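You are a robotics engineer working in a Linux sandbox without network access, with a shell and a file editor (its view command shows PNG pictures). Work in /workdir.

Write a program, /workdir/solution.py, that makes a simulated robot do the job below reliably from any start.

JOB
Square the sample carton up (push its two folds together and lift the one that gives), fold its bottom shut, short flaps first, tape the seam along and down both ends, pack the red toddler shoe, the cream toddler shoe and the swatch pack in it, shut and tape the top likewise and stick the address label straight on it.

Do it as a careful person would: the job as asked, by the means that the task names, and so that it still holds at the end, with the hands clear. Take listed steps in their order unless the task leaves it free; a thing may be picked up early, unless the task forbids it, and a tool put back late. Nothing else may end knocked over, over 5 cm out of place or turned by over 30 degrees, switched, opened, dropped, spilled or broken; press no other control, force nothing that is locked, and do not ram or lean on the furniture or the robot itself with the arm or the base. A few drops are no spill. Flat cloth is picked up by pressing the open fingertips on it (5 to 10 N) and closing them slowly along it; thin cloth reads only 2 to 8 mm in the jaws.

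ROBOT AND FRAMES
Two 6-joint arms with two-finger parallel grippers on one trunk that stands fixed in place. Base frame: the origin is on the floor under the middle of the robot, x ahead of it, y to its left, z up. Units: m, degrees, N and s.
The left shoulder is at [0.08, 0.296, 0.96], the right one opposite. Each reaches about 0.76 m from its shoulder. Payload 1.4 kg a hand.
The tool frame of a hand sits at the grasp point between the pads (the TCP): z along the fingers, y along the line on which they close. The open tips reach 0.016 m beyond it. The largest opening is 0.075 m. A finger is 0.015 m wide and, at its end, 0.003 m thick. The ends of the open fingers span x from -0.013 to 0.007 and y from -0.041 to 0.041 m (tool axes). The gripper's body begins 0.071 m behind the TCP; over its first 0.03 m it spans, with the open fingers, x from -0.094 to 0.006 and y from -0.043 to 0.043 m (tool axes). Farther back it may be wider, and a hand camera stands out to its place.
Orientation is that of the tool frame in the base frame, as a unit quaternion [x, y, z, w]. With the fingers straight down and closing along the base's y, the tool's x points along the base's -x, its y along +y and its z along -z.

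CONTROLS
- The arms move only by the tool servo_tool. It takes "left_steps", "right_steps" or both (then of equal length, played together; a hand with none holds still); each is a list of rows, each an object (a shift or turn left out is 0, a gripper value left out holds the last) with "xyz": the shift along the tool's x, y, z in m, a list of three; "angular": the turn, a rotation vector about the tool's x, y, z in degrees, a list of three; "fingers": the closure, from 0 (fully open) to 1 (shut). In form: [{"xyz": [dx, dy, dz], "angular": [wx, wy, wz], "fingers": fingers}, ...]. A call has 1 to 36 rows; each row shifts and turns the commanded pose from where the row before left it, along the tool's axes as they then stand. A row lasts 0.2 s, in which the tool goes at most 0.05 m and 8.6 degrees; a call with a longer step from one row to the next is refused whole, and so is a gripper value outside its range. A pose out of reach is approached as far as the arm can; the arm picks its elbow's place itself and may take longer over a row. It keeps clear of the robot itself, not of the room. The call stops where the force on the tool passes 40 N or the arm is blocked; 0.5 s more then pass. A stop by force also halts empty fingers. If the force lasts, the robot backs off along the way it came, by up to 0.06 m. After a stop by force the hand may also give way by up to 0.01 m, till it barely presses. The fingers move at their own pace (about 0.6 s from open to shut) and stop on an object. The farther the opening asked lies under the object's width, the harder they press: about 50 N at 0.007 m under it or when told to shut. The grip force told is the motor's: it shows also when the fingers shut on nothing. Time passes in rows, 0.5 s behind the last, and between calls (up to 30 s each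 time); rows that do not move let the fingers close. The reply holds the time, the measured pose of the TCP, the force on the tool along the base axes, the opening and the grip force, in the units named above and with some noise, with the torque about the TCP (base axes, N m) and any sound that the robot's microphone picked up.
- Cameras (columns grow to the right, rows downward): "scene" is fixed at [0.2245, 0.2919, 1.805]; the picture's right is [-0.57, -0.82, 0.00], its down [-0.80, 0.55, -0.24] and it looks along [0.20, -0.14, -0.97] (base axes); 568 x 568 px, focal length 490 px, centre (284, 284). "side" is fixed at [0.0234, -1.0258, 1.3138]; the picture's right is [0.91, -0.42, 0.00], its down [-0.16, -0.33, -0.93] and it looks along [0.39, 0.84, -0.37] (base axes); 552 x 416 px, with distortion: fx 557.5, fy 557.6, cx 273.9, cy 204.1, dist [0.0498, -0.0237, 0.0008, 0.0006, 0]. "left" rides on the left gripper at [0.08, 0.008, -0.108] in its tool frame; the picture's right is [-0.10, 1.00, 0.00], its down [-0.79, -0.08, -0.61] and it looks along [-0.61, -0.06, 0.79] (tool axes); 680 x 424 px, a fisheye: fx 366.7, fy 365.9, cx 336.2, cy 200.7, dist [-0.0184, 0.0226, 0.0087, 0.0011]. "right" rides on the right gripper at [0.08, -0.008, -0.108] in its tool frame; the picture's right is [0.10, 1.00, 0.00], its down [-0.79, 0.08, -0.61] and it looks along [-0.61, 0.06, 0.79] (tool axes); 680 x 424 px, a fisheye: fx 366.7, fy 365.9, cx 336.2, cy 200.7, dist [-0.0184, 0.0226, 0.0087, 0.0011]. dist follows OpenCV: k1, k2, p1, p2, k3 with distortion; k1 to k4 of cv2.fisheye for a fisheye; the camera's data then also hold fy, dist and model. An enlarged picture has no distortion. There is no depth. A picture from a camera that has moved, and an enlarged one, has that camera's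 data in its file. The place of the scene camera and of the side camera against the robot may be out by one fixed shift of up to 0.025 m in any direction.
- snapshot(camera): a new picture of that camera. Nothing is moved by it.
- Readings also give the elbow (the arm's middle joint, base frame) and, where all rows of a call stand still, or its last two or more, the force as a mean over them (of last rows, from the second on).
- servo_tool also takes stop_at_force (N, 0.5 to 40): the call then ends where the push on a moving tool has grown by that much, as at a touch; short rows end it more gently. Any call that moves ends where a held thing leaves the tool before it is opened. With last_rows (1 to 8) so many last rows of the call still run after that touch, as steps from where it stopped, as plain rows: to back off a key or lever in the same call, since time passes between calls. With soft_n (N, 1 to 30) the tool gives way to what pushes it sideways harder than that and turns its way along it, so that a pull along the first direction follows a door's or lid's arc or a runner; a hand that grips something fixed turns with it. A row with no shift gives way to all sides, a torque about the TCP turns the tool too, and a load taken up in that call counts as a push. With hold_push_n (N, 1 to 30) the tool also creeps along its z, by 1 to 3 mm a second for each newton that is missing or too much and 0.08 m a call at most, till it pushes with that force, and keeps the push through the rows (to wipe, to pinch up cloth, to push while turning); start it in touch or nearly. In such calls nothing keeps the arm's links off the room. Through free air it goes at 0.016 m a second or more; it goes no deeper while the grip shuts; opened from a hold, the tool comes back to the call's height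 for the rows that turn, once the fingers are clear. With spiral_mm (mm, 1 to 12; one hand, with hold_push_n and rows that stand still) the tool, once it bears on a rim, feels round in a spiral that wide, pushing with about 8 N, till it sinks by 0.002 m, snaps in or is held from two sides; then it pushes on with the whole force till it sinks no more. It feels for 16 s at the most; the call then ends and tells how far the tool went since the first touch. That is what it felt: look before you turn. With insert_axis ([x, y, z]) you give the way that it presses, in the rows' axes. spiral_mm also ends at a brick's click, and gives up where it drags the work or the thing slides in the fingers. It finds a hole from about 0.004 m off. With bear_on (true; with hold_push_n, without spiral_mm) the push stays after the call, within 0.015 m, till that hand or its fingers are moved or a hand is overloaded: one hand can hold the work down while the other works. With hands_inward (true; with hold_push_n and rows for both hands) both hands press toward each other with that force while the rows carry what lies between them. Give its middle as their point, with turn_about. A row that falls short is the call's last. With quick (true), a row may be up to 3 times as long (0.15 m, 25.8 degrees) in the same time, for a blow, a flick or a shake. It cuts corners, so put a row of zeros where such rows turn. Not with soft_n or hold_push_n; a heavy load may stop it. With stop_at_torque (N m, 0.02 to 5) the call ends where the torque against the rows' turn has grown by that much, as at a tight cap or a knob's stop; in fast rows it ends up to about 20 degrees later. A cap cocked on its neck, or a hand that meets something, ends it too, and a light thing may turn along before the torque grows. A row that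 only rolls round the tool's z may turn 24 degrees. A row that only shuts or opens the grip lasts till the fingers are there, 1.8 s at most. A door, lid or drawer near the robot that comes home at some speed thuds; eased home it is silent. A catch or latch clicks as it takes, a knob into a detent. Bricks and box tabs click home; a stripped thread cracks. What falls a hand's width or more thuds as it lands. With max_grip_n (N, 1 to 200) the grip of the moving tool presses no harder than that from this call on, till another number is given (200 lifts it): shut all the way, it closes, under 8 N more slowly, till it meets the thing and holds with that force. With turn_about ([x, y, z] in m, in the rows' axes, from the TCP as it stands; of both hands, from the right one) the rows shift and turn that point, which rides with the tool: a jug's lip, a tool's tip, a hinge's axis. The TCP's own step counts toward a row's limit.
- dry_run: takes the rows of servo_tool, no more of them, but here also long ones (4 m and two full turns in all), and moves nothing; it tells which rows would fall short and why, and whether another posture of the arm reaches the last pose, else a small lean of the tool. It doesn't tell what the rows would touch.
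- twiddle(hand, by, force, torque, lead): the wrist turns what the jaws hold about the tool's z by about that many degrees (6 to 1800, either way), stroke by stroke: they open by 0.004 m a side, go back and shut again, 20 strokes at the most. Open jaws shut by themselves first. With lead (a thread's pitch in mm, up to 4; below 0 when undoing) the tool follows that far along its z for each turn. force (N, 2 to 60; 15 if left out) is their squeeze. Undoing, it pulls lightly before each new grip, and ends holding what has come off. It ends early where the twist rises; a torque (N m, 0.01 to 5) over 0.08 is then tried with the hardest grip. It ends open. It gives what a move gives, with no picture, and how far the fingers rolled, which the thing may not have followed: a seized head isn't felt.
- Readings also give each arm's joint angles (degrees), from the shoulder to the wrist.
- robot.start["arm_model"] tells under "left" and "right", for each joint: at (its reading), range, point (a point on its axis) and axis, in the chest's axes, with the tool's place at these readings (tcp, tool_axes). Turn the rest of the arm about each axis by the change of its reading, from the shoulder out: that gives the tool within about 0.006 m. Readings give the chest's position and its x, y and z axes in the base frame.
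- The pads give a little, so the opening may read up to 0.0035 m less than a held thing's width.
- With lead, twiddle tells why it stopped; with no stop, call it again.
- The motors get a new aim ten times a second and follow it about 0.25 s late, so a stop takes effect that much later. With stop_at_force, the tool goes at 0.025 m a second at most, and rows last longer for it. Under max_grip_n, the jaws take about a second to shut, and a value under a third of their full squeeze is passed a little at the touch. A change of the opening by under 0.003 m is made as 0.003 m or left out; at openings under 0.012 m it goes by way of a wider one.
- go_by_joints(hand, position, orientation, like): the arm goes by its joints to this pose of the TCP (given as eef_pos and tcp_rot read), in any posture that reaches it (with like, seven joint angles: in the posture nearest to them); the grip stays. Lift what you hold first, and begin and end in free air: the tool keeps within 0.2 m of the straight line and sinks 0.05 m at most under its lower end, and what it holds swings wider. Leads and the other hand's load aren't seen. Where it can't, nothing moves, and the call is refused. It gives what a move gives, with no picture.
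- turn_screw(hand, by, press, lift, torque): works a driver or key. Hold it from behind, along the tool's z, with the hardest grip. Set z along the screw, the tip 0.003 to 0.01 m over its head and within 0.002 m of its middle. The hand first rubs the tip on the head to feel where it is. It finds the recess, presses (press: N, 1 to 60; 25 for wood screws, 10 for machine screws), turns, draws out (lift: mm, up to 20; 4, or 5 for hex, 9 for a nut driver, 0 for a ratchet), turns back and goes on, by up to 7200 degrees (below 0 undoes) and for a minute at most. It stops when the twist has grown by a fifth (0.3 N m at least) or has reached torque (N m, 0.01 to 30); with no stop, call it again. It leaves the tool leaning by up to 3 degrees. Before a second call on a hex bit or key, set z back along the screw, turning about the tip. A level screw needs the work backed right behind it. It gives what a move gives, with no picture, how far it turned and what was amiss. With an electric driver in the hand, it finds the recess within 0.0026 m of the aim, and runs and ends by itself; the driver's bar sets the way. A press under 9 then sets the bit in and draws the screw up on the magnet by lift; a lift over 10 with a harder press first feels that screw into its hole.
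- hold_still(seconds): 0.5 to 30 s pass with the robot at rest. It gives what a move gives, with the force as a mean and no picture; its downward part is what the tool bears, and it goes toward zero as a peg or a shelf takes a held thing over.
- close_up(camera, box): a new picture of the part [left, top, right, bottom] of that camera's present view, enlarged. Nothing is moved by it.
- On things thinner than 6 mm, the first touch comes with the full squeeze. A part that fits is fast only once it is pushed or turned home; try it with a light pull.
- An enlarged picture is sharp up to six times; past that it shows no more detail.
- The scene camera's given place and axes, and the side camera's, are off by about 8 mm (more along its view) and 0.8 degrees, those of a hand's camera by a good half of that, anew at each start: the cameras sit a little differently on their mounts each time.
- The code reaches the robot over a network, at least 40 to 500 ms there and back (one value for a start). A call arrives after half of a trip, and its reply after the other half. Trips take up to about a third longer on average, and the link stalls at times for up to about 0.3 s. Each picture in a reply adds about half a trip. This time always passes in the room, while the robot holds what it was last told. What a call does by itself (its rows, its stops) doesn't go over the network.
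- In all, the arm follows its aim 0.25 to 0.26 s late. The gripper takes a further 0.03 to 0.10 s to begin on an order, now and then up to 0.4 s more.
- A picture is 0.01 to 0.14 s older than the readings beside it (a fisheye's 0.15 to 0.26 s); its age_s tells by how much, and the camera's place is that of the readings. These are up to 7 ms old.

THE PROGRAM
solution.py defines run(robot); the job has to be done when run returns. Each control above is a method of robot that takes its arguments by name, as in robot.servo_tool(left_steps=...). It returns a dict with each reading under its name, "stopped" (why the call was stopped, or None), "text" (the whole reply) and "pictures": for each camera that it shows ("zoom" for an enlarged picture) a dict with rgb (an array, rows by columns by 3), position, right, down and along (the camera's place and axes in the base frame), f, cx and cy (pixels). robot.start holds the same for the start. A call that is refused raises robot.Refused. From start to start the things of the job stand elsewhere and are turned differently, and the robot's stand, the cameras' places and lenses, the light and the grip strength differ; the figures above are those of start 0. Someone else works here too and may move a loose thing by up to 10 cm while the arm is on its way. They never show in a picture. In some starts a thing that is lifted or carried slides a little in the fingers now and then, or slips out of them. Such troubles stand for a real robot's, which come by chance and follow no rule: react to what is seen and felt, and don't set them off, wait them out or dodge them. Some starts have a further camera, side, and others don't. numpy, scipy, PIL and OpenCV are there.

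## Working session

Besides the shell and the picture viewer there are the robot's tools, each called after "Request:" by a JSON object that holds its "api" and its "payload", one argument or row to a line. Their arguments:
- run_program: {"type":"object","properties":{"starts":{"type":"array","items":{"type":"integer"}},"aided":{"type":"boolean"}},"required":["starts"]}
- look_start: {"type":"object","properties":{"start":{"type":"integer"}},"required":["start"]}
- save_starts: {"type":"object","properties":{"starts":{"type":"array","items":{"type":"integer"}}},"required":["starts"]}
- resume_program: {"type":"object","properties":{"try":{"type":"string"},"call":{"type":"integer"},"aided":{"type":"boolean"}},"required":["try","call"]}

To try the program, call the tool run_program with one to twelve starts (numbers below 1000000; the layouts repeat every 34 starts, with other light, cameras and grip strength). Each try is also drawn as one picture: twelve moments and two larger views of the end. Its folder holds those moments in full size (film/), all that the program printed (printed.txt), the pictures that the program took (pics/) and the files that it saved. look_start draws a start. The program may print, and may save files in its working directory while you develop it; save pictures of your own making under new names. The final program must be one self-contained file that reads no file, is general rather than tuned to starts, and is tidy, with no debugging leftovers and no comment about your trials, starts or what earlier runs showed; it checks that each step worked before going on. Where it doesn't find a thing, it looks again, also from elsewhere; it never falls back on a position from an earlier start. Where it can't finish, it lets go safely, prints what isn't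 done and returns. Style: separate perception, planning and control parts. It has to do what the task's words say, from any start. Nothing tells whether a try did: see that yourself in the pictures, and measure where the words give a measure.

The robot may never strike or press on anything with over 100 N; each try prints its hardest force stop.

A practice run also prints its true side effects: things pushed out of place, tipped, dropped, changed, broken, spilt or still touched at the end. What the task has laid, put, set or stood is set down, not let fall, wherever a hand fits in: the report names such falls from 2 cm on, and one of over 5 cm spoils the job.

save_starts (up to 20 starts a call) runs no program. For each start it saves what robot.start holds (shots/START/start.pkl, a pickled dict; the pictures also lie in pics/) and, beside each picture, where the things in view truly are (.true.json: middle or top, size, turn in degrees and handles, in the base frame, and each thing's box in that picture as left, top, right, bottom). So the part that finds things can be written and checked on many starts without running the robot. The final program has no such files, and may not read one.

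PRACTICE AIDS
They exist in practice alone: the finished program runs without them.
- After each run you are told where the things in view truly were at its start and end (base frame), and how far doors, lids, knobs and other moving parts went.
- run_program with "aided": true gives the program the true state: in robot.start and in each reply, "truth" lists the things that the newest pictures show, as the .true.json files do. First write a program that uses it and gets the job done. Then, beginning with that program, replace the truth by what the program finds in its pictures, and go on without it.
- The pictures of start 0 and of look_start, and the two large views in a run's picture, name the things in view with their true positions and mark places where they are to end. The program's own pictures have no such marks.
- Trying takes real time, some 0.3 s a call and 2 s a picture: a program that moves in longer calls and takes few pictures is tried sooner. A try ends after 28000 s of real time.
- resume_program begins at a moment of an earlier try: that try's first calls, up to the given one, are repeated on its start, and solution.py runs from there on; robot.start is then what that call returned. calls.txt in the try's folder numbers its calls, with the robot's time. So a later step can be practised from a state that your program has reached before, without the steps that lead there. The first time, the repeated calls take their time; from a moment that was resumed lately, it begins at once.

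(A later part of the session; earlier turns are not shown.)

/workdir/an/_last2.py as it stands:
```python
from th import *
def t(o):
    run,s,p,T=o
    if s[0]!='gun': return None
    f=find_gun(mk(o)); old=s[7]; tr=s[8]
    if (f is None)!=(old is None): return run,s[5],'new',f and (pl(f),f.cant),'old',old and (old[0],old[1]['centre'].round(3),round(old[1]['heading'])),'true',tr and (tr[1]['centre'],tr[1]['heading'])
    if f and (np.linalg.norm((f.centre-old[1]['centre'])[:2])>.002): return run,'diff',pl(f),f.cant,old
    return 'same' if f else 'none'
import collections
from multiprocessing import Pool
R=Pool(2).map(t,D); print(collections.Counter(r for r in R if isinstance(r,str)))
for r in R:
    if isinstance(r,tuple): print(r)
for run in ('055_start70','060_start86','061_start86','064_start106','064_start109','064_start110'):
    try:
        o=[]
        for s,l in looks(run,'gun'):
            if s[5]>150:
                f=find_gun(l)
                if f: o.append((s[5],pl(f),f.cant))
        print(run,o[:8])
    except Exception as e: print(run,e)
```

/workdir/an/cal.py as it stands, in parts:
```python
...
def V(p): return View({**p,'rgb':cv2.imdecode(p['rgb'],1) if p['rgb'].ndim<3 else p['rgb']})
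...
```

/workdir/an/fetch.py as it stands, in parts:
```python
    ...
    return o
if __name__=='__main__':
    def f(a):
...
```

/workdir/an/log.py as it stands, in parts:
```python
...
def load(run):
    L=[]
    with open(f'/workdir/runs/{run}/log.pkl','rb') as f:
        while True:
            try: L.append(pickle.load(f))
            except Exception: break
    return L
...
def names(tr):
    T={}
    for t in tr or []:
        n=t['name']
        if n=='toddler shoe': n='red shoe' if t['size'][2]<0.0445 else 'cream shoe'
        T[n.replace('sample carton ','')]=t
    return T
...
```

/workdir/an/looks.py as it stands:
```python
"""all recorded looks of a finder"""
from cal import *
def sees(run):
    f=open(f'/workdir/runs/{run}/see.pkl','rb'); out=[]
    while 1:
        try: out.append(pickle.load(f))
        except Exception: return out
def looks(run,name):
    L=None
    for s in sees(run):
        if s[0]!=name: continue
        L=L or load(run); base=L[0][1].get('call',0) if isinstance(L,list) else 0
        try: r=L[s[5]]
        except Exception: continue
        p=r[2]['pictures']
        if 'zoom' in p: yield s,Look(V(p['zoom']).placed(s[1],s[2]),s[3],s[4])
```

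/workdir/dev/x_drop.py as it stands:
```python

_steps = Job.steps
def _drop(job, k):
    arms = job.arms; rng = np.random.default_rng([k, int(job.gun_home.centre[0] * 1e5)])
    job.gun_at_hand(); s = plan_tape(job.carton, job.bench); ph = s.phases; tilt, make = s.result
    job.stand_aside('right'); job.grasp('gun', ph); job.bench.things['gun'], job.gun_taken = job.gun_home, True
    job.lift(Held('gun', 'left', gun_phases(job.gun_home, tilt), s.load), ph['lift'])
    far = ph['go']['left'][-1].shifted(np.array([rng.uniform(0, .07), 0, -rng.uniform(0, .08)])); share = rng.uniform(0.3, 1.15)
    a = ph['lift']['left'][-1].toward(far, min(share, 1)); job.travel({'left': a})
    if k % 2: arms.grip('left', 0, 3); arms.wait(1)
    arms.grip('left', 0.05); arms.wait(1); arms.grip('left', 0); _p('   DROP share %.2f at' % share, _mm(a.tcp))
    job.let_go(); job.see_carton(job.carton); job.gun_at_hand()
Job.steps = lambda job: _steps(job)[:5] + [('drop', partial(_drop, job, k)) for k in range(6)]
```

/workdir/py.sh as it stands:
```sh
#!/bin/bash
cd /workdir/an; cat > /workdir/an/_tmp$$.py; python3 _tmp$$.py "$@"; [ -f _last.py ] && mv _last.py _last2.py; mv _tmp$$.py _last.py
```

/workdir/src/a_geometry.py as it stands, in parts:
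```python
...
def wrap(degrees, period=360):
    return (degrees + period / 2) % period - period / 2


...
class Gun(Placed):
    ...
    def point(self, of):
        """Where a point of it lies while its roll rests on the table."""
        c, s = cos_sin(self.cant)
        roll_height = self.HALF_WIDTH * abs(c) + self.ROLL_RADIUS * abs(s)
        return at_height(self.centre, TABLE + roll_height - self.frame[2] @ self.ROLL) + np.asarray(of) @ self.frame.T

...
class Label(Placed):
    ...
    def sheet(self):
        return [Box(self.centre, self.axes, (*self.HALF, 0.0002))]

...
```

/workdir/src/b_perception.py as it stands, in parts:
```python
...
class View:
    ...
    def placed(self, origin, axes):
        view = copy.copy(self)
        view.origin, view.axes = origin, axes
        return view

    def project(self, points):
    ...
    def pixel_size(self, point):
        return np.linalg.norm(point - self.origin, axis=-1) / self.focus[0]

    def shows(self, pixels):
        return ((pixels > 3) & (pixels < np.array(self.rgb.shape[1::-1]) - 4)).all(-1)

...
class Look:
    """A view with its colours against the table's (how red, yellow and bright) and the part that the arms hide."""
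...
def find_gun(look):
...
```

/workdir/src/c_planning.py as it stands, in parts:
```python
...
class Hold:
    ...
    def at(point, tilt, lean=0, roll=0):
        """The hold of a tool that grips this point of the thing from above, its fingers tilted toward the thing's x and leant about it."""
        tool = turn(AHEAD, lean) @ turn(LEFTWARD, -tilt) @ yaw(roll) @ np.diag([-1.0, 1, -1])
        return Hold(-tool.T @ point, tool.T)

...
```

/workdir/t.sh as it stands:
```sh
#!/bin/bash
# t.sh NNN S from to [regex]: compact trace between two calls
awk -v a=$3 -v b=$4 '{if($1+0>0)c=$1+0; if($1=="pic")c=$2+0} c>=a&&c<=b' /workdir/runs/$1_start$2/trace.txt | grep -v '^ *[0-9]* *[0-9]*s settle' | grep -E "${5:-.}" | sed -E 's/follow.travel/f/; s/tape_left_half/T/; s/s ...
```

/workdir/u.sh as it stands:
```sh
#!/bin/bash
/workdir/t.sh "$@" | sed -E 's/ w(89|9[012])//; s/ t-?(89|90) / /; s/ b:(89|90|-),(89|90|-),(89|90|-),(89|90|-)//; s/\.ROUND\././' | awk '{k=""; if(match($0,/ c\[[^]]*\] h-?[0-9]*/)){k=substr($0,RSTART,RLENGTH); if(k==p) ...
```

Request:
{"api": "run_program", "payload": {
  "starts": [104,105,106,107,108,109,110,111],
  "aided": true
}}

```text
start 104: the program ran to its end; ended at 932 s after 554 calls; force stops 0; side effects: none; picture: runs/065_start104/film.png
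truly, at the start (base frame, m): toddler shoe middle [0.448, 0.265, 0.762], turned -1.0 degrees; sample carton inside top [0.406, -0.073, 0.828], turned -89.0 degrees; toddler shoe middle [0.413, 0.405, 0.763], turned 123.0 degrees; swatch pack middle [0.65, 0.285, 0.752], turned -148.0 degrees; address label middle [0.405, -0.438, 0.815], turned -103.0 degrees; sample carton front bottom flap middle [0.357, -0.073, 0.742], turned to 0.0 degrees (shut 90.0, open 0.0); sample carton back bottom flap middle [0.359, -0.243, 0.752], turned to 0.0 degrees (shut 90.0, open 0.0); sample carton left bottom flap middle [0.361, -0.038, 0.749], turned to 0.0 degrees (shut 90.0, open 0.0); sample carton right bottom flap middle [0.363, -0.278, 0.745], turned to -0.0 degrees (shut 90.0, open 0.0); sample carton back wall middle [0.452, -0.242, 0.752], turned to 178.0 degrees (shut 90.0, open 0.0); sample carton left wall middle [0.451, -0.037, 0.749], turned to 2.0 degrees (shut 90.0, open 0.0); sample carton front top flap middle [0.545, -0.071, 0.742], turned to 0.0 degrees (shut 90.0, open 0.0); sample carton left top flap middle [0.541, -0.036, 0.749], turned to 0.0 degrees (shut 90.0, open 0.0); sample carton back top flap middle [0.546, -0.241, 0.752], turned to 0.0 degrees (shut 90.0, open 0.0); label feeder middle [0.431, -0.443, 0.777], turned -103.0 degrees; red tape gun middle [0.511, 0.14, 0.769], turned 8.0 degrees
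truly, at the end (base frame, m): sample carton middle [0.318, -0.098, 0.876], turned -93.0 degrees; toddler shoe middle [0.4, 0.245, 0.762], turned -17.0 degrees; sample carton inside top [0.404, -0.103, 0.921], turned -93.0 degrees; toddler shoe middle [0.413, 0.405, 0.763], turned 123.0 degrees; swatch pack middle [0.682, 0.309, 0.752], turned -145.0 degrees; address label middle [0.405, -0.438, 0.815], turned -103.0 degrees; sample carton left wall middle [0.41, 0.022, 0.876], turned to 92.1 degrees (shut 90.0, open 0.0); sample carton right wall middle [0.399, -0.221, 0.876], turned to 92.1 degrees (shut 90.0, open 0.0); label feeder middle [0.431, -0.443, 0.777], turned -103.0 degrees; sample carton left bottom flap middle [0.41, -0.021, 0.922], turned to 91.6 degrees (shut 90.0, open 0.0); sample carton right bottom flap middle [0.399, -0.179, 0.915], turned to 100.4 degrees (shut 90.0, open 0.0); red tape gun middle [0.507, 0.272, 0.769], turned -13.0 degrees; sample carton left top flap middle [0.41, 0.022, 0.787], turned to -0.0 degrees (shut 90.0, open 0.0); sample carton right top flap middle [0.398, -0.221, 0.787], turned to -0.0 degrees (shut 90.0, open 0.0); sample carton back bottom flap middle [0.457, -0.099, 0.953], turned to 53.4 degrees (shut 90.0, open 0.0); sample carton back wall middle [0.491, -0.101, 0.876], turned to 87.9 degrees (shut 90.0, open 0.0)
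truly, parts that move: sample carton front bottom flap turns from 90 (shut) to 0 (open) degrees: 0 at the start, 0 to 90.5 on the way, 53.5 at the end; sample carton back bottom flap turns from 90 (shut) to 0 (open) degrees: 0 at the start, -4.7 to 90.3 on the way, 53.4 at the end; sample carton left bottom flap turns from 90 (shut) to 0 (open) degrees: 0 at the start, 0 to 150.1 on the way, 91.6 at the end; sample carton right bottom flap turns from 90 (shut) to 0 (open) degrees: -0 at the start, -0 to 164.3 on the way, 100.4 at the end; sample carton back wall turns from 90 (shut) to 0 (open) degrees: 178 at the start, 45 to 178 on the way, 87.9 at the end; sample carton left wall turns from 90 (shut) to 0 (open) degrees: 2 at the start, 2 to 135 on the way, 92.1 at the end; sample carton front top flap turns from 90 (shut) to 0 (open) degrees: 0 at the start, 0 to 1.4 on the way, -0 at the end; sample carton left top flap turns from 90 (shut) to 0 (open) degrees: 0 at the start, 0 to 0 on the way, -0 at the end
Trying again: the gun is nowhere to be seen.
Trying again: the gun is nowhere to be seen.
Trying again: the gun is nowhere to be seen.
Trying again: the gun is nowhere to be seen.
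Trying again: the gun is nowhere to be seen.
FAILED 6 drop GivenUp(Trouble('the gun is nowhere to be seen'))

start 105: the program ran to its end; ended at 1212 s after 658 calls; force stops 1, the hardest at 64 N; side effects: none; picture: runs/065_start105/film.png
truly, at the start (base frame, m): sample carton middle [0.495, -0.087, 0.742], turned -179.0 degrees; toddler shoe middle [0.345, 0.248, 0.762], turned -1.0 degrees; sample carton inside top [0.494, -0.042, 0.828], turned -179.0 degrees; toddler shoe middle [0.402, 0.392, 0.763], turned -99.0 degrees; swatch pack middle [0.49, 0.267, 0.752], turned -94.0 degrees; address label middle [0.343, -0.448, 0.815], turned -93.0 degrees; label feeder middle [0.369, -0.45, 0.777], turned -93.0 degrees; sample carton back top flap middle [0.326, -0.182, 0.752], turned to 0.0 degrees (shut 90.0, open 0.0); sample carton right top flap middle [0.291, -0.179, 0.745], turned to -0.0 degrees (shut 90.0, open 0.0); sample carton front top flap middle [0.496, -0.18, 0.742], turned to 0.0 degrees (shut 90.0, open 0.0); sample carton back wall middle [0.325, -0.088, 0.752], turned to 178.0 degrees (shut 90.0, open 0.0); sample carton left top flap middle [0.531, -0.176, 0.749], turned to 0.0 degrees (shut 90.0, open 0.0); cream jar middle [0.225, -0.838, 0.763], turned -93.0 degrees
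truly, at the end (base frame, m): sample carton middle [0.309, -0.109, 0.876], turned -110.0 degrees; toddler shoe middle [0.363, 0.288, 0.762], turned -25.0 degrees; sample carton inside top [0.39, -0.139, 0.921], turned -110.0 degrees; toddler shoe middle [0.402, 0.392, 0.763], turned -99.0 degrees; swatch pack middle [0.499, 0.301, 0.752], turned -103.0 degrees; address label middle [0.343, -0.448, 0.815], turned -93.0 degrees; sample carton right wall middle [0.349, -0.252, 0.876], turned to 90.6 degrees (shut 90.0, open 0.0); red tape gun middle [0.481, 0.226, 0.784], turned -38.0 degrees; sample carton right bottom flap middle [0.363, -0.212, 0.919], turned to 95.9 degrees (shut 90.0, open 0.0); sample carton left wall middle [0.433, -0.024, 0.876], turned to 90.6 degrees (shut 90.0, open 0.0); label feeder middle [0.369, -0.45, 0.777], turned -93.0 degrees; sample carton back bottom flap middle [0.44, -0.155, 0.953], turned to 53.6 degrees (shut 90.0, open 0.0); sample carton back wall middle [0.473, -0.167, 0.876], turned to 89.4 degrees (shut 90.0, open 0.0); sample carton left bottom flap middle [0.419, -0.064, 0.916], turned to 99.7 degrees (shut 90.0, open 0.0); sample carton right top flap middle [0.349, -0.252, 0.787], turned to -0.1 degrees (shut 90.0, open 0.0); sample carton left top flap middle [0.433, -0.024, 0.787], turned to -0.0 degrees (shut 90.0, open 0.0)
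truly, parts that move: sample carton back top flap turns from 90 (shut) to 0 (open) degrees: 0 at the start, 0 to 1.3 on the way, 0.1 at the end; sample carton right top flap turns from 90 (shut) to 0 (open) degrees: -0 at the start, -0.1 to -0 on the way, -0.1 at the end; sample carton front top flap turns from 90 (shut) to 0 (open) degrees: 0 at the start, 0 to 2.2 on the way, 2 at the end; sample carton back wall turns from 90 (shut) to 0 (open) degrees: 178 at the start, 45 to 178 on the way, 89.4 at the end; sample carton left top flap turns from 90 (shut) to 0 (open) degrees: 0 at the start, 0 to 0 on the way, -0 at the end; sample carton back bottom flap turns from 90 (shut) to 0 (open) degrees: 0 at the start, -1.7 to 90.7 on the way, 53.6 at the end; sample carton right bottom flap turns from 90 (shut) to 0 (open) degrees: -0 at the start, -0 to 157.1 on the way, 95.9 at the end; sample carton front bottom flap turns from 90 (shut) to 0 (open) degrees: 0 at the start, 0 to 90.6 on the way, 53.5 at the end
Trying again: the gun is nowhere to be seen.
Trying again: the gun is nowhere to be seen.
Trying again: the gun is nowhere to be seen.
Trying again: the gun is nowhere to be seen.
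Trying again: the gun is nowhere to be seen.
FAILED 9 drop GivenUp(Trouble('the gun is nowhere to be seen'))

start 106: the program ran to its end; ended at 875 s after 337 calls; force stops 1, the hardest at 49 N; side effects: none; picture: runs/065_start106/film.png
truly, at the start (base frame, m): toddler shoe middle [0.532, 0.359, 0.762], turned -160.0 degrees; sample carton inside top [0.463, 0.017, 0.828], turned -83.0 degrees; toddler shoe middle [0.543, 0.508, 0.763], turned 174.0 degrees; swatch pack middle [0.674, 0.367, 0.752], turned -167.0 degrees; address label middle [0.589, -0.348, 0.815], turned -106.0 degrees; sample carton left bottom flap middle [0.413, 0.046, 0.749], turned to 0.0 degrees (shut 90.0, open 0.0); sample carton front bottom flap middle [0.414, 0.011, 0.742], turned to 0.0 degrees (shut 90.0, open 0.0); sample carton back bottom flap middle [0.435, -0.158, 0.752], turned to 0.0 degrees (shut 90.0, open 0.0); sample carton left wall middle [0.503, 0.057, 0.749], turned to 2.0 degrees (shut 90.0, open 0.0); sample carton right bottom flap middle [0.443, -0.192, 0.745], turned to -0.0 degrees (shut 90.0, open 0.0); sample carton back wall middle [0.528, -0.146, 0.752], turned to 178.0 degrees (shut 90.0, open 0.0); sample carton right wall middle [0.533, -0.181, 0.745], turned to 2.0 degrees (shut 90.0, open 0.0); sample carton left top flap middle [0.592, 0.068, 0.749], turned to 0.0 degrees (shut 90.0, open 0.0); sample carton front top flap middle [0.6, 0.034, 0.742], turned to 0.0 degrees (shut 90.0, open 0.0); sample carton back top flap middle [0.621, -0.135, 0.752], turned to 0.0 degrees (shut 90.0, open 0.0)
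truly, at the end (base frame, m): sample carton middle [0.4, -0.033, 0.876], turned -112.0 degrees; toddler shoe middle [0.532, 0.359, 0.762], turned -160.0 degrees; sample carton inside top [0.481, -0.066, 0.921], turned -112.0 degrees; toddler shoe middle [0.543, 0.508, 0.763], turned 174.0 degrees; swatch pack middle [0.666, 0.371, 0.752], turned -165.0 degrees; address label middle [0.589, -0.348, 0.815], turned -106.0 degrees; cream jar middle [0.403, -0.76, 0.763], turned -92.0 degrees
truly, parts that move: sample carton left bottom flap turns from 90 (shut) to 0 (open) degrees: 0 at the start, 0 to 153.2 on the way, 93.6 at the end; sample carton front bottom flap turns from 90 (shut) to 0 (open) degrees: 0 at the start, 0 to 90.6 on the way, 53.5 at the end; sample carton back bottom flap turns from 90 (shut) to 0 (open) degrees: 0 at the start, -5.2 to 90.4 on the way, 53.4 at the end; sample carton left wall turns from 90 (shut) to 0 (open) degrees: 2 at the start, 2 to 135 on the way, 91.1 at the end; sample carton right bottom flap turns from 90 (shut) to 0 (open) degrees: -0 at the start, -0 to 167.8 on the way, 102.4 at the end; sample carton back wall turns from 90 (shut) to 0 (open) degrees: 178 at the start, 45 to 178 on the way, 88.9 at the end; sample carton right wall turns from 90 (shut) to 0 (open) degrees: 2 at the start, 2 to 135 on the way, 91.1 at the end; sample carton left top flap turns from 90 (shut) to 0 (open) degrees: 0 at the start, 0 to 0 on the way, -0 at the end
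done 875.1

start 107: the program ran to its end; ended at 1084 s after 386 calls; force stops 0; side effects: none; picture: runs/065_start107/film.png
truly, at the start (base frame, m): toddler shoe middle [0.395, 0.424, 0.762], turned 2.0 degrees; sample carton inside top [0.439, -0.04, 0.828], turned -91.0 degrees; toddler shoe middle [0.384, 0.321, 0.763], turned 11.0 degrees; swatch pack middle [0.578, 0.352, 0.752], turned 60.0 degrees; address label middle [0.439, -0.43, 0.815], turned -91.0 degrees; label feeder middle [0.465, -0.43, 0.777], turned -91.0 degrees; sample carton right bottom flap middle [0.388, -0.243, 0.745], turned to -0.0 degrees (shut 90.0, open 0.0); sample carton back bottom flap middle [0.385, -0.208, 0.752], turned to 0.0 degrees (shut 90.0, open 0.0); sample carton back wall middle [0.479, -0.211, 0.752], turned to 178.0 degrees (shut 90.0, open 0.0); sample carton back top flap middle [0.573, -0.213, 0.752], turned to 0.0 degrees (shut 90.0, open 0.0)
truly, at the end (base frame, m): sample carton middle [0.322, -0.094, 0.876], turned -91.0 degrees; toddler shoe middle [0.403, 0.484, 0.762], turned -50.0 degrees; sample carton inside top [0.409, -0.095, 0.921], turned -91.0 degrees; toddler shoe middle [0.367, 0.315, 0.763], turned -11.0 degrees; swatch pack middle [0.593, 0.366, 0.752], turned 60.0 degrees; address label middle [0.439, -0.43, 0.815], turned -91.0 degrees; label feeder middle [0.465, -0.43, 0.777], turned -91.0 degrees; sample carton right wall middle [0.407, -0.22, 0.876], turned to 88.4 degrees (shut 90.0, open 0.0); sample carton right bottom flap middle [0.409, -0.177, 0.916], turned to 99.7 degrees (shut 90.0, open 0.0); cream jar middle [0.332, -0.822, 0.763], turned -91.0 degrees
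truly, parts that move: sample carton right bottom flap turns from 90 (shut) to 0 (open) degrees: -0 at the start, -0 to 163.3 on the way, 99.7 at the end; sample carton back bottom flap turns from 90 (shut) to 0 (open) degrees: 0 at the start, -4.7 to 90.6 on the way, 53.6 at the end; sample carton back wall turns from 90 (shut) to 0 (open) degrees: 178 at the start, 45 to 178 on the way, 91.6 at the end; sample carton back top flap turns from 90 (shut) to 0 (open) degrees: 0 at the start, 0 to 18 on the way, 7.1 at the end; sample carton left bottom flap turns from 90 (shut) to 0 (open) degrees: 0 at the start, 0 to 152.9 on the way, 93.3 at the end; sample carton front bottom flap turns from 90 (shut) to 0 (open) degrees: 0 at the start, -1.5 to 90.4 on the way, 53.4 at the end; sample carton left wall turns from 90 (shut) to 0 (open) degrees: 2 at the start, 2 to 135 on the way, 88.4 at the end; sample carton left top flap turns from 90 (shut) to 0 (open) degrees: 0 at the start, 0 to 0 on the way, -0 at the end
Trying again: a long flap stands up again.
done 1083.0

start 108: the program ran to its end; ended at 1318 s after 633 calls; force stops 1, the hardest at 130 N; side effects: none; picture: runs/065_start108/film.png
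truly, at the start (base frame, m): toddler shoe middle [0.427, 0.28, 0.762], turned -4.0 degrees; sample carton inside top [0.286, -0.027, 0.828], turned -90.0 degrees; toddler shoe middle [0.474, 0.439, 0.763], turned 127.0 degrees; swatch pack middle [0.31, 0.474, 0.752], turned -150.0 degrees; address label middle [0.423, -0.44, 0.815], turned -57.0 degrees; sample carton left bottom flap middle [0.241, 0.008, 0.749], turned to 0.0 degrees (shut 90.0, open 0.0); sample carton front bottom flap middle [0.237, -0.027, 0.742], turned to 0.0 degrees (shut 90.0, open 0.0); sample carton left wall middle [0.331, 0.009, 0.749], turned to 2.0 degrees (shut 90.0, open 0.0); sample carton left top flap middle [0.42, 0.009, 0.749], turned to 0.0 degrees (shut 90.0, open 0.0); sample carton back bottom flap middle [0.237, -0.197, 0.752], turned to 0.0 degrees (shut 90.0, open 0.0); sample carton front top flap middle [0.424, -0.026, 0.742], turned to 0.0 degrees (shut 90.0, open 0.0); sample carton back wall middle [0.331, -0.196, 0.752], turned to 178.0 degrees (shut 90.0, open 0.0); red tape gun middle [0.409, 0.151, 0.769], turned 9.0 degrees; sample carton right bottom flap middle [0.241, -0.232, 0.745], turned to -0.0 degrees (shut 90.0, open 0.0); sample carton right wall middle [0.331, -0.232, 0.745], turned to 2.0 degrees (shut 90.0, open 0.0); sample carton back top flap middle [0.425, -0.196, 0.752], turned to 0.0 degrees (shut 90.0, open 0.0)
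truly, at the end (base frame, m): sample carton middle [0.306, -0.102, 0.876], turned -95.0 degrees; toddler shoe middle [0.298, 0.265, 0.762], turned -28.0 degrees; sample carton inside top [0.392, -0.11, 0.921], turned -95.0 degrees; toddler shoe middle [0.474, 0.439, 0.763], turned 127.0 degrees; swatch pack middle [0.31, 0.474, 0.752], turned -150.0 degrees; address label middle [0.423, -0.44, 0.815], turned -57.0 degrees; sample carton left wall middle [0.404, 0.013, 0.876], turned to 90.8 degrees (shut 90.0, open 0.0); sample carton right wall middle [0.381, -0.23, 0.876], turned to 90.8 degrees (shut 90.0, open 0.0); label feeder middle [0.445, -0.426, 0.777], turned -57.0 degrees; sample carton left bottom flap middle [0.4, -0.03, 0.921], turned to 93.3 degrees (shut 90.0, open 0.0); sample carton right bottom flap middle [0.384, -0.187, 0.916], turned to 99.0 degrees (shut 90.0, open 0.0); red tape gun middle [0.413, 0.293, 0.78], turned -9.0 degrees; sample carton left top flap middle [0.404, 0.013, 0.787], turned to -0.0 degrees (shut 90.0, open 0.0); sample carton right top flap middle [0.381, -0.23, 0.787], turned to -0.0 degrees (shut 90.0, open 0.0); sample carton back bottom flap middle [0.444, -0.112, 0.953], turned to 53.5 degrees (shut 90.0, open 0.0); sample carton back wall middle [0.479, -0.115, 0.876], turned to 89.2 degrees (shut 90.0, open 0.0)
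truly, parts that move: sample carton left bottom flap turns from 90 (shut) to 0 (open) degrees: 0 at the start, 0 to 153 on the way, 93.3 at the end; sample carton front bottom flap turns from 90 (shut) to 0 (open) degrees: 0 at the start, -0.2 to 90.7 on the way, 53.6 at the end; sample carton left wall turns from 90 (shut) to 0 (open) degrees: 2 at the start, 2 to 135 on the way, 90.8 at the end; sample carton left top flap turns from 90 (shut) to 0 (open) degrees: 0 at the start, 0 to 0 on the way, -0 at the end; sample carton back bottom flap turns from 90 (shut) to 0 (open) degrees: 0 at the start, -15 to 90.5 on the way, 53.5 at the end; sample carton front top flap turns from 90 (shut) to 0 (open) degrees: 0 at the start, 0 to 1.8 on the way, 1.6 at the end; sample carton back wall turns from 90 (shut) to 0 (open) degrees: 178 at the start, 45 to 178 on the way, 89.2 at the end; sample carton right bottom flap turns from 90 (shut) to 0 (open) degrees: -0 at the start, -0 to 161.9 on the way, 99 at the end
Trying again: the gun is nowhere to be seen.
Trying again: the gun is nowhere to be seen.
Trying again: the gun is nowhere to be seen.
Trying again: the gun is nowhere to be seen.
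Trying again: the gun is nowhere to be seen.
FAILED 8 drop GivenUp(Trouble('the gun is nowhere to be seen'))

start 109: the program ran to its end; ended at 981 s after 533 calls; force stops 0; side effects: none; picture: runs/065_start109/film.png
truly, at the start (base frame, m): toddler shoe middle [0.395, 0.512, 0.762], turned -162.0 degrees; sample carton inside top [0.405, 0.054, 0.828], turned -84.0 degrees; toddler shoe middle [0.423, 0.388, 0.763], turned -142.0 degrees; swatch pack middle [0.622, 0.432, 0.752], turned -39.0 degrees; address label middle [0.586, -0.396, 0.815], turned -77.0 degrees; sample carton back bottom flap middle [0.373, -0.12, 0.752], turned to 0.0 degrees (shut 90.0, open 0.0); sample carton front bottom flap middle [0.356, 0.049, 0.742], turned to 0.0 degrees (shut 90.0, open 0.0); sample carton left bottom flap middle [0.356, 0.084, 0.749], turned to 0.0 degrees (shut 90.0, open 0.0); sample carton right bottom flap middle [0.38, -0.155, 0.745], turned to -0.0 degrees (shut 90.0, open 0.0); sample carton back wall middle [0.466, -0.111, 0.752], turned to 178.0 degrees (shut 90.0, open 0.0); sample carton left wall middle [0.446, 0.093, 0.749], turned to 2.0 degrees (shut 90.0, open 0.0); sample carton right wall middle [0.47, -0.146, 0.745], turned to 2.0 degrees (shut 90.0, open 0.0); sample carton back top flap middle [0.559, -0.101, 0.752], turned to 0.0 degrees (shut 90.0, open 0.0); sample carton front top flap middle [0.543, 0.068, 0.742], turned to 0.0 degrees (shut 90.0, open 0.0); sample carton left top flap middle [0.535, 0.102, 0.749], turned to 0.0 degrees (shut 90.0, open 0.0); sample carton right top flap middle [0.559, -0.137, 0.745], turned to -0.0 degrees (shut 90.0, open 0.0)
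truly, at the end (base frame, m): sample carton middle [0.308, -0.103, 0.876], turned -88.0 degrees; toddler shoe middle [0.395, 0.512, 0.762], turned -162.0 degrees; sample carton inside top [0.394, -0.1, 0.921], turned -88.0 degrees; toddler shoe middle [0.423, 0.388, 0.763], turned -142.0 degrees; swatch pack middle [0.622, 0.432, 0.752], turned -39.0 degrees; address label middle [0.586, -0.396, 0.815], turned -77.0 degrees; sample carton left wall middle [0.39, 0.019, 0.876], turned to 87.7 degrees (shut 90.0, open 0.0); sample carton right wall middle [0.399, -0.225, 0.876], turned to 87.7 degrees (shut 90.0, open 0.0); red tape gun middle [0.529, 0.073, 0.789], turned 148.0 degrees; sample carton left bottom flap middle [0.39, -0.024, 0.92], turned to 93.8 degrees (shut 90.0, open 0.0); sample carton right bottom flap middle [0.399, -0.182, 0.916], turned to 99.1 degrees (shut 90.0, open 0.0); label feeder middle [0.611, -0.39, 0.777], turned -77.0 degrees; sample carton right top flap middle [0.399, -0.225, 0.787], turned to 0.0 degrees (shut 90.0, open 0.0); sample carton left top flap middle [0.39, 0.019, 0.787], turned to -0.0 degrees (shut 90.0, open 0.0); sample carton back bottom flap middle [0.447, -0.104, 0.953], turned to 53.5 degrees (shut 90.0, open 0.0); sample carton back wall middle [0.481, -0.103, 0.876], turned to 92.3 degrees (shut 90.0, open 0.0)
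truly, parts that move: sample carton back bottom flap turns from 90 (shut) to 0 (open) degrees: 0 at the start, -4.9 to 90.5 on the way, 53.5 at the end; sample carton front bottom flap turns from 90 (shut) to 0 (open) degrees: 0 at the start, 0 to 90.6 on the way, 53.4 at the end; sample carton left bottom flap turns from 90 (shut) to 0 (open) degrees: 0 at the start, 0 to 153.8 on the way, 93.8 at the end; sample carton right bottom flap turns from 90 (shut) to 0 (open) degrees: -0 at the start, -0 to 162.4 on the way, 99.1 at the end; sample carton back wall turns from 90 (shut) to 0 (open) degrees: 178 at the start, 45 to 178 on the way, 92.3 at the end; sample carton left wall turns from 90 (shut) to 0 (open) degrees: 2 at the start, 2 to 135 on the way, 87.7 at the end; sample carton right wall turns from 90 (shut) to 0 (open) degrees: 2 at the start, 2 to 135 on the way, 87.7 at the end; sample carton back top flap turns from 90 (shut) to 0 (open) degrees: 0 at the start, 0 to 2.5 on the way, 1.2 at the end
Trying again: the gun is nowhere to be seen.
Trying again: the gun is nowhere to be seen.
Trying again: the gun is nowhere to be seen.
Trying again: the gun is nowhere to be seen.
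Trying again: the gun is nowhere to be seen.
FAILED 6 drop GivenUp(Trouble('the gun is nowhere to be seen'))

start 110: the program ran to its end; ended at 1274 s after 586 calls; force stops 0; side effects: none; picture: runs/065_start110/film.png
truly, at the start (base frame, m): sample carton middle [0.384, 0.043, 0.742], turned -91.0 degrees; toddler shoe middle [0.318, 0.348, 0.762], turned 1.0 degrees; sample carton inside top [0.34, 0.043, 0.828], turned -91.0 degrees; toddler shoe middle [0.535, 0.468, 0.763], turned -95.0 degrees; swatch pack middle [0.447, 0.458, 0.752], turned -164.0 degrees; address label middle [0.345, -0.347, 0.815], turned -91.0 degrees; label feeder middle [0.371, -0.347, 0.777], turned -91.0 degrees; red tape gun middle [0.4, 0.231, 0.769], turned 9.0 degrees; sample carton left bottom flap middle [0.295, 0.079, 0.749], turned to 0.0 degrees (shut 90.0, open 0.0); sample carton left wall middle [0.385, 0.078, 0.749], turned to 2.0 degrees (shut 90.0, open 0.0); sample carton right bottom flap middle [0.292, -0.161, 0.745], turned to -0.0 degrees (shut 90.0, open 0.0); sample carton front bottom flap middle [0.291, 0.044, 0.742], turned to 0.0 degrees (shut 90.0, open 0.0); sample carton right wall middle [0.382, -0.163, 0.745], turned to 2.0 degrees (shut 90.0, open 0.0); sample carton left top flap middle [0.475, 0.077, 0.749], turned to 0.0 degrees (shut 90.0, open 0.0); sample carton back bottom flap middle [0.289, -0.126, 0.752], turned to 0.0 degrees (shut 90.0, open 0.0); sample carton back wall middle [0.383, -0.127, 0.752], turned to 178.0 degrees (shut 90.0, open 0.0)
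truly, at the end (base frame, m): sample carton middle [0.315, -0.072, 0.876], turned -116.0 degrees; toddler shoe middle [0.321, 0.203, 0.762], turned -170.0 degrees; sample carton inside top [0.393, -0.11, 0.921], turned -116.0 degrees; toddler shoe middle [0.535, 0.468, 0.763], turned -95.0 degrees; swatch pack middle [0.447, 0.458, 0.752], turned -164.0 degrees; address label middle [0.345, -0.347, 0.815], turned -91.0 degrees; sample carton left wall middle [0.445, -0.004, 0.876], turned to 87.8 degrees (shut 90.0, open 0.0); label feeder middle [0.371, -0.347, 0.777], turned -91.0 degrees; sample carton left bottom flap middle [0.425, -0.041, 0.917], turned to 98.0 degrees (shut 90.0, open 0.0); sample carton right wall middle [0.337, -0.222, 0.876], turned to 87.8 degrees (shut 90.0, open 0.0); sample carton right bottom flap middle [0.358, -0.184, 0.917], turned to 98.7 degrees (shut 90.0, open 0.0); sample carton back bottom flap middle [0.437, -0.139, 0.953], turned to 53.5 degrees (shut 90.0, open 0.0); red tape gun middle [0.578, 0.108, 0.767], turned -148.0 degrees; sample carton back wall middle [0.468, -0.154, 0.876], turned to 92.2 degrees (shut 90.0, open 0.0); sample carton left top flap middle [0.445, -0.005, 0.787], turned to 1.5 degrees (shut 90.0, open 0.0); sample carton front bottom flap middle [0.346, -0.087, 0.953], turned to 53.5 degrees (shut 90.0, open 0.0)
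truly, parts that move: sample carton left bottom flap turns from 90 (shut) to 0 (open) degrees: 0 at the start, 0 to 160.5 on the way, 98 at the end; sample carton left wall turns from 90 (shut) to 0 (open) degrees: 2 at the start, 2 to 135 on the way, 87.8 at the end; sample carton right bottom flap turns from 90 (shut) to 0 (open) degrees: -0 at the start, -0 to 161.7 on the way, 98.7 at the end; sample carton front bottom flap turns from 90 (shut) to 0 (open) degrees: 0 at the start, 0 to 90.7 on the way, 53.5 at the end; sample carton right wall turns from 90 (shut) to 0 (open) degrees: 2 at the start, 2 to 135 on the way, 87.8 at the end; sample carton left top flap turns from 90 (shut) to 0 (open) degrees: 0 at the start, 0 to 1.5 on the way, 1.5 at the end; sample carton back bottom flap turns from 90 (shut) to 0 (open) degrees: 0 at the start, -5.5 to 90.8 on the way, 53.5 at the end; sample carton back wall turns from 90 (shut) to 0 (open) degrees: 178 at the start, 45 to 178 on the way, 92.2 at the end
Trying again: the fingers missed the gun.
Trying again: the fingers missed the gun.
Trying again: the gun is nowhere to be seen.
Trying again: the gun is nowhere to be seen.
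Trying again: the gun is nowhere to be seen.
FAILED 9 drop GivenUp(Trouble('the gun is nowhere to be seen'))

start 111: the program ran to its end; ended at 978 s after 344 calls; force stops 0; side effects: none; picture: runs/065_start111/film.png
truly, at the start (base frame, m): toddler shoe middle [0.387, 0.256, 0.762], turned -6.0 degrees; sample carton inside top [0.429, -0.037, 0.828], turned -111.0 degrees; toddler shoe middle [0.562, 0.297, 0.763], turned -11.0 degrees; swatch pack middle [0.367, 0.369, 0.752], turned -173.0 degrees; address label middle [0.35, -0.445, 0.815], turned -98.0 degrees; sample carton back bottom flap middle [0.322, -0.178, 0.752], turned to 0.0 degrees (shut 90.0, open 0.0); sample carton right bottom flap middle [0.313, -0.212, 0.745], turned to -0.0 degrees (shut 90.0, open 0.0); sample carton front bottom flap middle [0.383, -0.019, 0.742], turned to 0.0 degrees (shut 90.0, open 0.0); sample carton back wall middle [0.41, -0.211, 0.752], turned to 178.0 degrees (shut 90.0, open 0.0); sample carton left bottom flap middle [0.399, 0.012, 0.749], turned to 0.0 degrees (shut 90.0, open 0.0); sample carton right wall middle [0.397, -0.244, 0.745], turned to 2.0 degrees (shut 90.0, open 0.0); sample carton left wall middle [0.483, -0.02, 0.749], turned to 2.0 degrees (shut 90.0, open 0.0); sample carton back top flap middle [0.497, -0.245, 0.752], turned to 0.0 degrees (shut 90.0, open 0.0); sample carton front top flap middle [0.558, -0.086, 0.742], turned to 0.0 degrees (shut 90.0, open 0.0); sample carton left top flap middle [0.567, -0.052, 0.749], turned to 0.0 degrees (shut 90.0, open 0.0); red tape gun middle [0.465, 0.132, 0.769], turned 8.0 degrees
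truly, at the end (base frame, m): sample carton middle [0.304, -0.107, 0.876], turned -96.0 degrees; toddler shoe middle [0.297, 0.247, 0.762], turned 26.0 degrees; sample carton inside top [0.39, -0.115, 0.921], turned -96.0 degrees; toddler shoe middle [0.583, 0.34, 0.763], turned -64.0 degrees; swatch pack middle [0.365, 0.394, 0.752], turned -146.0 degrees; address label middle [0.35, -0.445, 0.815], turned -98.0 degrees; label feeder middle [0.376, -0.448, 0.777], turned -98.0 degrees
truly, parts that move: sample carton back bottom flap turns from 90 (shut) to 0 (open) degrees: 0 at the start, -6.8 to 90.5 on the way, 53.4 at the end; sample carton right bottom flap turns from 90 (shut) to 0 (open) degrees: -0 at the start, -0 to 164.8 on the way, 100.8 at the end; sample carton front bottom flap turns from 90 (shut) to 0 (open) degrees: 0 at the start, 0 to 90.6 on the way, 53.6 at the end; sample carton back wall turns from 90 (shut) to 0 (open) degrees: 178 at the start, 45 to 178 on the way, 88.6 at the end; sample carton left bottom flap turns from 90 (shut) to 0 (open) degrees: 0 at the start, 0 to 156.1 on the way, 95.3 at the end; sample carton right wall turns from 90 (shut) to 0 (open) degrees: 2 at the start, 2 to 135 on the way, 91.4 at the end; sample carton left wall turns from 90 (shut) to 0 (open) degrees: 2 at the start, 2 to 135 on the way, 91.4 at the end; sample carton back top flap turns from 90 (shut) to 0 (open) degrees: 0 at the start, -0.4 to 0.6 on the way, -0.2 at the end
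done 977.5
```

```bash
cd /workdir; cat > an/drops.sh <<'E'
#!/bin/bash
for s in ${@:2}; do echo -n "## $s"; sed -n '/=== 5 /,$p' /workdir/runs/$1_start$s/trace.txt | awk '/DROP/{printf "\n D%s:", $3; d=1; last=""} /=== /{d=0} d&&/CANT/{k=$2"/"$4; gsub(/[(,]/,"",k); if(k!=last) printf " c%s", k; last=k} d&&/SEE gun \[/{printf " %s,%s,%d", $3,$4,$5; if(/BAD/) printf "*"} d&&/PLAN/{printf " s%s", $3} d&&/grip left 0.000/{printf " g%d@%d", $6*1000,$1} d&&/!!/{if($0!=m) printf " !%s", substr($0,18,30); m=$0}' | tr -d '[]'; echo; done
E
chmod +x an/drops.sh; an/drops.sh 065 104 105 106 107 108 109 110 111
cat > an/stops.py <<'E'
from log import *
import glob,re
for d in sorted(glob.glob(f'/workdir/runs/{sys.argv[1]}_start*/log.pkl')):
    run=d.split('/')[-2]; L=load(run); c0=L[0][1]['call']; tr={l.split()[0]:l.split()[2] for l in open(f'/workdir/runs/{run}/trace.txt') if re.match(r' *\d+ +\d+s ',l)}
    for i,(k,kw,r) in enumerate(L):
        s=r.get('stopped')
        if s and 'held thing' not in s: print(run,i+c0,next((tr[str(j)] for j in range(i+c0,i+c0+5) if str(j) in tr),''),'%d rows'%len(kw.get('left_steps') or kw.get('right_steps') or []),s[:90],r['left_eef_pos'] if 'left' in s else r['right_eef_pos'])
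E
cd an; python3 stops.py 065;  python3 stops.py 064
```

```text
## 104
 D0.69: 528,128,2
 D0.40: !the gun is nowhere to be seen. !GivenUp(Trouble('the gun is no
## 105
 D1.00: 504,128,5 s0.01 g21@158 423,130,6
 D0.32: 466,167,8 s0.01 g21@195 411,134,6
 D0.31: 455,210,-24 s1.74 g21@231 429,124,14
 D0.81: 445,128,3
 D0.37: cNone/7 !the gun is nowhere to be seen. !GivenUp(Trouble('the gun is no
## 106
 D0.97: 643,213,4 s0.01 g21@132 588,205,4
 D0.88: 632,212,5 s0.01 g21@175 588,207,4
 D0.94: 638,215,5 s0.01 g21@215 587,207,5
 D0.75: 604,209,3
 D0.66: c270/False 723,330,-86* s0.61 g39@283 586,266,11 s0.01 g21@300 595,211,5
 D0.89: 614,210,4 !
## 107
 D0.38: cNone/10 c90/10 472,263,-47* s1.48 g21@178 496,161,12
 D0.64: cNone/11 517,426,-102 s0.01 g21@221 501,192,39 s0.07 g21@237 499,141,7
 D0.91: 536,143,6 s0.01 g21@275 499,138,7
 D0.60: 515,324,-26 s1.64 g21@314 482,139,7
 D0.67: 520,141,3
 D0.32: 488,236,-6 s0.01 g21@376 503,137,7 !
## 108
 D1.06: 469,159,4 s0.01 g21@143 411,144,6
 D1.10: 497,153,7 s0.01 g21@186 411,146,7
 D0.42: 511,284,-67 s0.77 g21@220 414,151,5
 D0.44: cNone/10 !the gun is nowhere to be seen. !GivenUp(Trouble('the gun is no
## 109
 D0.72: 508,236,12
 D1.01: cNone/90 !the gun is nowhere to be seen. !GivenUp(Trouble('the gun is no
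## 110
 D0.80: 437,230,9 s0.01 g21@121 402,225,9
 D0.52: 501,339,-31 s0.13 g21@157 402,227,10
 D0.92: 651,268,-157 s0.38 g21@197 314,174,63 s0.00 g21@212 394,223,28 s0.01 g21@228 408,226,9
 D0.33: 465,304,14 s0.01 g21@264 402,225,9
 D0.93: c270/False 241,404,150* s0.60 g0@300 !the fingers missed the gun. 247,407,147* s0.79 g0@318 c90/False 245,408,148* s1.33 g27@334 cNone/176 !the gun is nowhere to be seen. !GivenUp(Trouble('the gun is no
## 111
 D0.40: 491,244,-50 s0.52 g21@143 441,124,20
 D0.95: 498,132,2 s0.01 g21@186 455,126,6
 D0.86: 492,126,4 s0.01 g21@230 455,123,8
 D0.73: 484,128,2
 D0.87: 491,126,7 s0.01 g21@296 455,121,7
 D0.50: 483,305,-30 s0.01 g21@334 462,122,1 !
065_start105 145 release 1 rows stopped in row 1 (left hand): the force on the tool passed its limit at 64 N (the readings [0.3517, 0.1068, 0.7564]
065_start106 250 release 1 rows stopped in row 1 (left hand): the force on the tool passed its limit at 49 N (the readings [0.5091, 0.1916, 0.7578]
065_start108 176 release 1 rows stopped in row 1 (left hand): the force on the tool passed its limit at 130 N (the reading [0.3412, 0.1259, 0.7555]
064_start108 369 push_flaps.straddle 14 rows stopped in row 14 (right hand): the force on the tool passed its limit at 43 N (the readin [0.4405, -0.1253, 0.8976]
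```

```bash
cd /workdir && ./u.sh 065 108 164 178 | cut -c1-170; ./py.sh <<'E'
from log import *
L=load('065_start108')
for i in range(173,178):
    r=L[i][2]; print(i,L[i][0],r['time'],r['left_eef_pos'],r['left_contact_force'],r['left_grip_width'],[(t['centre'],t['yaw'],t['tilt']) for t in r.get('truth') or [] if 'gun' in t['name']], r['stopped'])
E
```

```text
164 f l[-2 1 -7] c[393 -108 876] h-95 b:93,99,-,53 H[-59 22 15] 
165 grip left 0.000 -> 0.0258 ('red tape gun', True, 'in tool', '[-62 13 17]', 'at', '[426 256 981]', -95.0, 92)
167 grip left 0.050 -> 0.0508 ('red tape gun', True, 'in tool', '[-79 -34 24]', 'at', '[426 251 928]', -105.0, 80)
169 grip left 0.000 -> 0.0224 ('red tape gun', True, 'in tool', '[-132 15 32]', 'at', '[408 188 962]', -110.0, 89)
 DROP share 1.10 at [438 322 979]
170 draw_back.let_go l[-5 -2 -9] r[-1 1 0] b:93,99,-,53 H[-132 14 33] 
171 f.come l[-25 22 -26] b:93,99,53,53 H[-87 11 102] 
172 come.put_back l[-15 2 -14] b:93,99,53,53 H[-111 12 71] 
175 put_back l[-4 2 -11] b:93,99,53,53 H[-127 13 52] 
176 grip left 0.055 -> 0.0467 ('red tape gun', True, 'in tool', '[-155 4 30]', 'at', '[495 156 769]', 9.0, 0)
177 release l[7 -3 7] b:93,99,53,53 
178 f.aside l[3 1 3] r[1 -1 1] c[392 -109 876] h-95 b:-,99,53,- 
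173 servo_tool 518.8 [0.373, 0.1249, 0.7856] [1.0, -2.2, 6.3] 0.0218 [([0.501, 0.156, 0.769], 8.0, 0)] None
174 servo_tool 520.2 [0.3717, 0.1231, 0.7856] [1.7, -0.2, 6.4] 0.0218 [([0.501, 0.157, 0.769], 9.0, 1)] None
175 servo_tool 523.6 [0.3649, 0.1219, 0.7746] [2.5, 1.4, 20.0] 0.0218 [([0.498, 0.157, 0.773], 9.0, 6)] None
176 servo_tool 524.8 [0.3412, 0.1259, 0.7555] [-0.6, -0.3, 0.9] 0.0467 [([0.495, 0.156, 0.769], 9.0, 0)] stopped in row 1 (left hand): the force on the tool passed its limit at 130 N (the readings are from after the stop); the commanded pose is now the measured one
177 servo_tool 527.4 [0.3534, 0.1277, 0.8609] [-0.7, -0.9, -1.6] 0.0547 [([0.495, 0.156, 0.769], 9.0, 0)] None
```

```bash
cd /workdir && cat > an/mkgun.py <<'E'
"""collect gun looks (with truth) after drops -> an/guns.pkl"""
from looks import *
def one(run):
    L=load(run); c0=L[0][1].get('call',0); out=[]; seen={}
    tr=[(i,names(e[2].get('truth')).get('red tape gun')) for i,e in enumerate(L)]
    grips=[i for i,e in enumerate(L) if .005<e[2].get('left_grip_width',0)<.045 and e[2]['left_gripper_force']>20]
    for s in sees(run):
        if s[0]!='gun' or s[5]<60: continue
        i=s[5]-c0; p=L[i][2]['pictures']
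        if 'zoom' not in p: continue
        lo=max([g for g in grips if g<i],default=0); hi=min([g for g in grips if g>i],default=len(L))
        c=[(abs(j-i),t) for j,t in tr if t and lo+1<j<hi and t['centre'][2]<.86]
        if not c: continue
        t=min(c,key=lambda x:x[0])[1]; v=V(p['zoom']).placed(s[1],s[2])
        if not v.shows(v.project(np.array([t['centre'],t['handles'][0]]))).all(): continue
        key=(tuple(t['centre']),t['yaw']); k2=(key,round(p['zoom']['f']),round(p['zoom']['cx']),tuple(np.round(s[2][:,2],2)))
        if k2 in seen: continue
        seen[k2]=1; out.append((run,s,p['zoom'],t))
    return out
if __name__=='__main__':
    from multiprocessing import Pool
    runs=['055_start70','060_start86','060_start94','060_start96','064_start105','064_start106','064_start109','064_start110']+[d.split('/')[-2] for a in sys.argv[1:] for d in sorted(glob.glob(f'/workdir/runs/{a}_start*/see.pkl'))]
    D=sum(Pool(2).map(one,runs),[]); pickle.dump(D,open('/workdir/an/guns.pkl','wb')); print(len(D))
E
cd an; python3 mkgun.py 065; cat > gt.py <<'E'
from looks import *
G=pickle.load(open('/workdir/an/guns.pkl','rb'))
def mk(o): run,s,p,T=o; return Look(V(p).placed(s[1],s[2]),s[3],s[4])
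def test(i):
    o=G[i]; t=o[3]; l=mk(o); t0=time.time(); f=find_gun(l); c=np.array(t['centre']); h=np.array(t['handles'][0]); pts=np.array([c+(c-h)*.9,c,h,h+(h-c)*.6])
    vis=l.view.shows(l.view.project(pts)).all() and l.at(l.hidden,pts).max()<.5
    return i,vis,f and (round(np.linalg.norm((f.point((-.093,-.0175,0))-h)[:2])*1000),round(wrap(f.heading-t['yaw'])),round(f.cant),round(f.pitch),round((f.point((-.093,-.0175,0))-h)[2]*1000)),time.time()-t0
if __name__=='__main__':
    from multiprocessing import Pool
    R=Pool(2).map(test,range(len(G))); by={}
    for i,vis,r,dt in R: o=G[i]; by.setdefault((o[0][1:3]+':'+o[0][9:],tuple(o[3]['centre']),o[3]['yaw'],o[3]['tilt'],o[3]['handles'][0][2]),[]).append((i,vis,r))
    n=0
    for k,v in by.items():
        if all(r and r[0]<9 and abs(r[1])<6 and abs(r[4])<8 and abs(abs(wrap(r[2]))-k[3])<30 or not r and not vis for i,vis,r in v): n+=1; continue
        print(*k,' '.join('%d%s%s'%(i,'' if vis else '?',str(r).replace(' ','') if r else '-') for i,vis,r in v))
    print(n,'good of',len(by),'max time %.1f'%max(r[3] for r in R))
E
python3 gt.py
```

```text
163
55:70 (0.511, 0.14, 0.769) 8.0 0 0.769 0(11,0,0,0,0) 1(11,0,0,0,0)
55:70 (0.507, 0.143, 0.769) 9.0 0 0.769 2(10,0,0,0,0)
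55:70 (0.504, 0.145, 0.769) 9.0 0 0.769 3(10,0,0,0,0)
64:109 (0.495, 0.228, 0.769) 13.0 0 0.769 33(10,0,0,0,0)
64:109 (0.495, 0.225, 0.769) 15.0 0 0.769 34(10,0,0,0,0)
64:109 (0.494, 0.224, 0.769) 15.0 0 0.769 35(10,1,0,0,0)
64:109 (0.495, 0.225, 0.769) 16.0 0 0.769 36(10,0,0,0,0)
65:104 (0.511, 0.14, 0.769) 8.0 0 0.769 39(10,-1,0,0,0)
65:104 (0.531, 0.14, 0.769) 4.0 0 0.769 40(10,-1,0,0,0) 41(10,-1,0,0,0)
65:104 (0.507, 0.272, 0.769) -13.0 0 0.769 42?- 43- 44- 45- 46-
65:105 (0.481, 0.226, 0.784) -38.0 7 0.79 59- 60- 61- 62?- 63- 64?-
65:106 (0.635, 0.21, 0.769) 4.0 0 0.769 66(9,1,0,0,0)
65:106 (0.624, 0.209, 0.769) 4.0 0 0.769 68(9,1,0,0,0)
65:106 (0.63, 0.211, 0.769) 4.0 0 0.769 71(9,1,0,0,0)
65:106 (0.741, 0.336, 0.786) -72.0 16 0.807 76- 77?(20,-14,270,22,-33)
65:107 (0.469, 0.286, 0.779) -46.0 10 0.792 83?- 84- 85- 86?- 87-
65:107 (0.504, 0.33, 0.779) -27.0 17 0.77 97?(13,1,0,0,-1)
65:108 (0.413, 0.293, 0.78) -9.0 10 0.793 114- 115- 116- 117- 118-
65:109 (0.494, 0.229, 0.769) 13.0 0 0.769 119(10,0,0,0,0)
65:109 (0.52, 0.233, 0.769) 12.0 0 0.769 120(11,0,0,0,0) 121(11,1,0,0,0)
65:109 (0.529, 0.073, 0.789) 148.0 90 0.772 122?- 123- 124- 125- 126- 127-
65:110 (0.638, 0.27, 0.769) -157.0 0 0.769 135?- 136?(13,0,0,0,0)
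65:110 (0.578, 0.108, 0.767) -148.0 176 0.761 143?- 144- 145- 146-
65:111 (0.495, 0.253, 0.769) -49.0 0 0.769 148?(10,-1,0,0,0)
65:111 (0.505, 0.139, 0.769) 3.0 0 0.769 151(9,0,0,0,0)
65:111 (0.492, 0.304, 0.786) -29.0 15 0.783 161(8,-2,0,0,-14)
65:111 (0.468, 0.128, 0.769) 3.0 0 0.769 162(9,-1,0,0,0)
80 good of 107 max time 0.4
```

```bash
cd /workdir && ./py.sh <<'E'
from gt import *
ims=[]
for i in (44,60,76,84,115,124,145,139):
    o=G[i]; l=mk(o); c=l.view.project(np.array(o[3]['centre'])); r=.2/l.view.pixel_size(np.array(o[3]['centre']))
    im=cv2.resize(cv2.getRectSubPix(l.view.rgb,(int(2*r),int(2*r)),c.tolist()),(380,380)); cv2.putText(im,str(i),(5,25),0,.8,(255,255,0),2); ims.append(im)
sheet(ims,4,(380,380))
E
```

```text
(no output)
```

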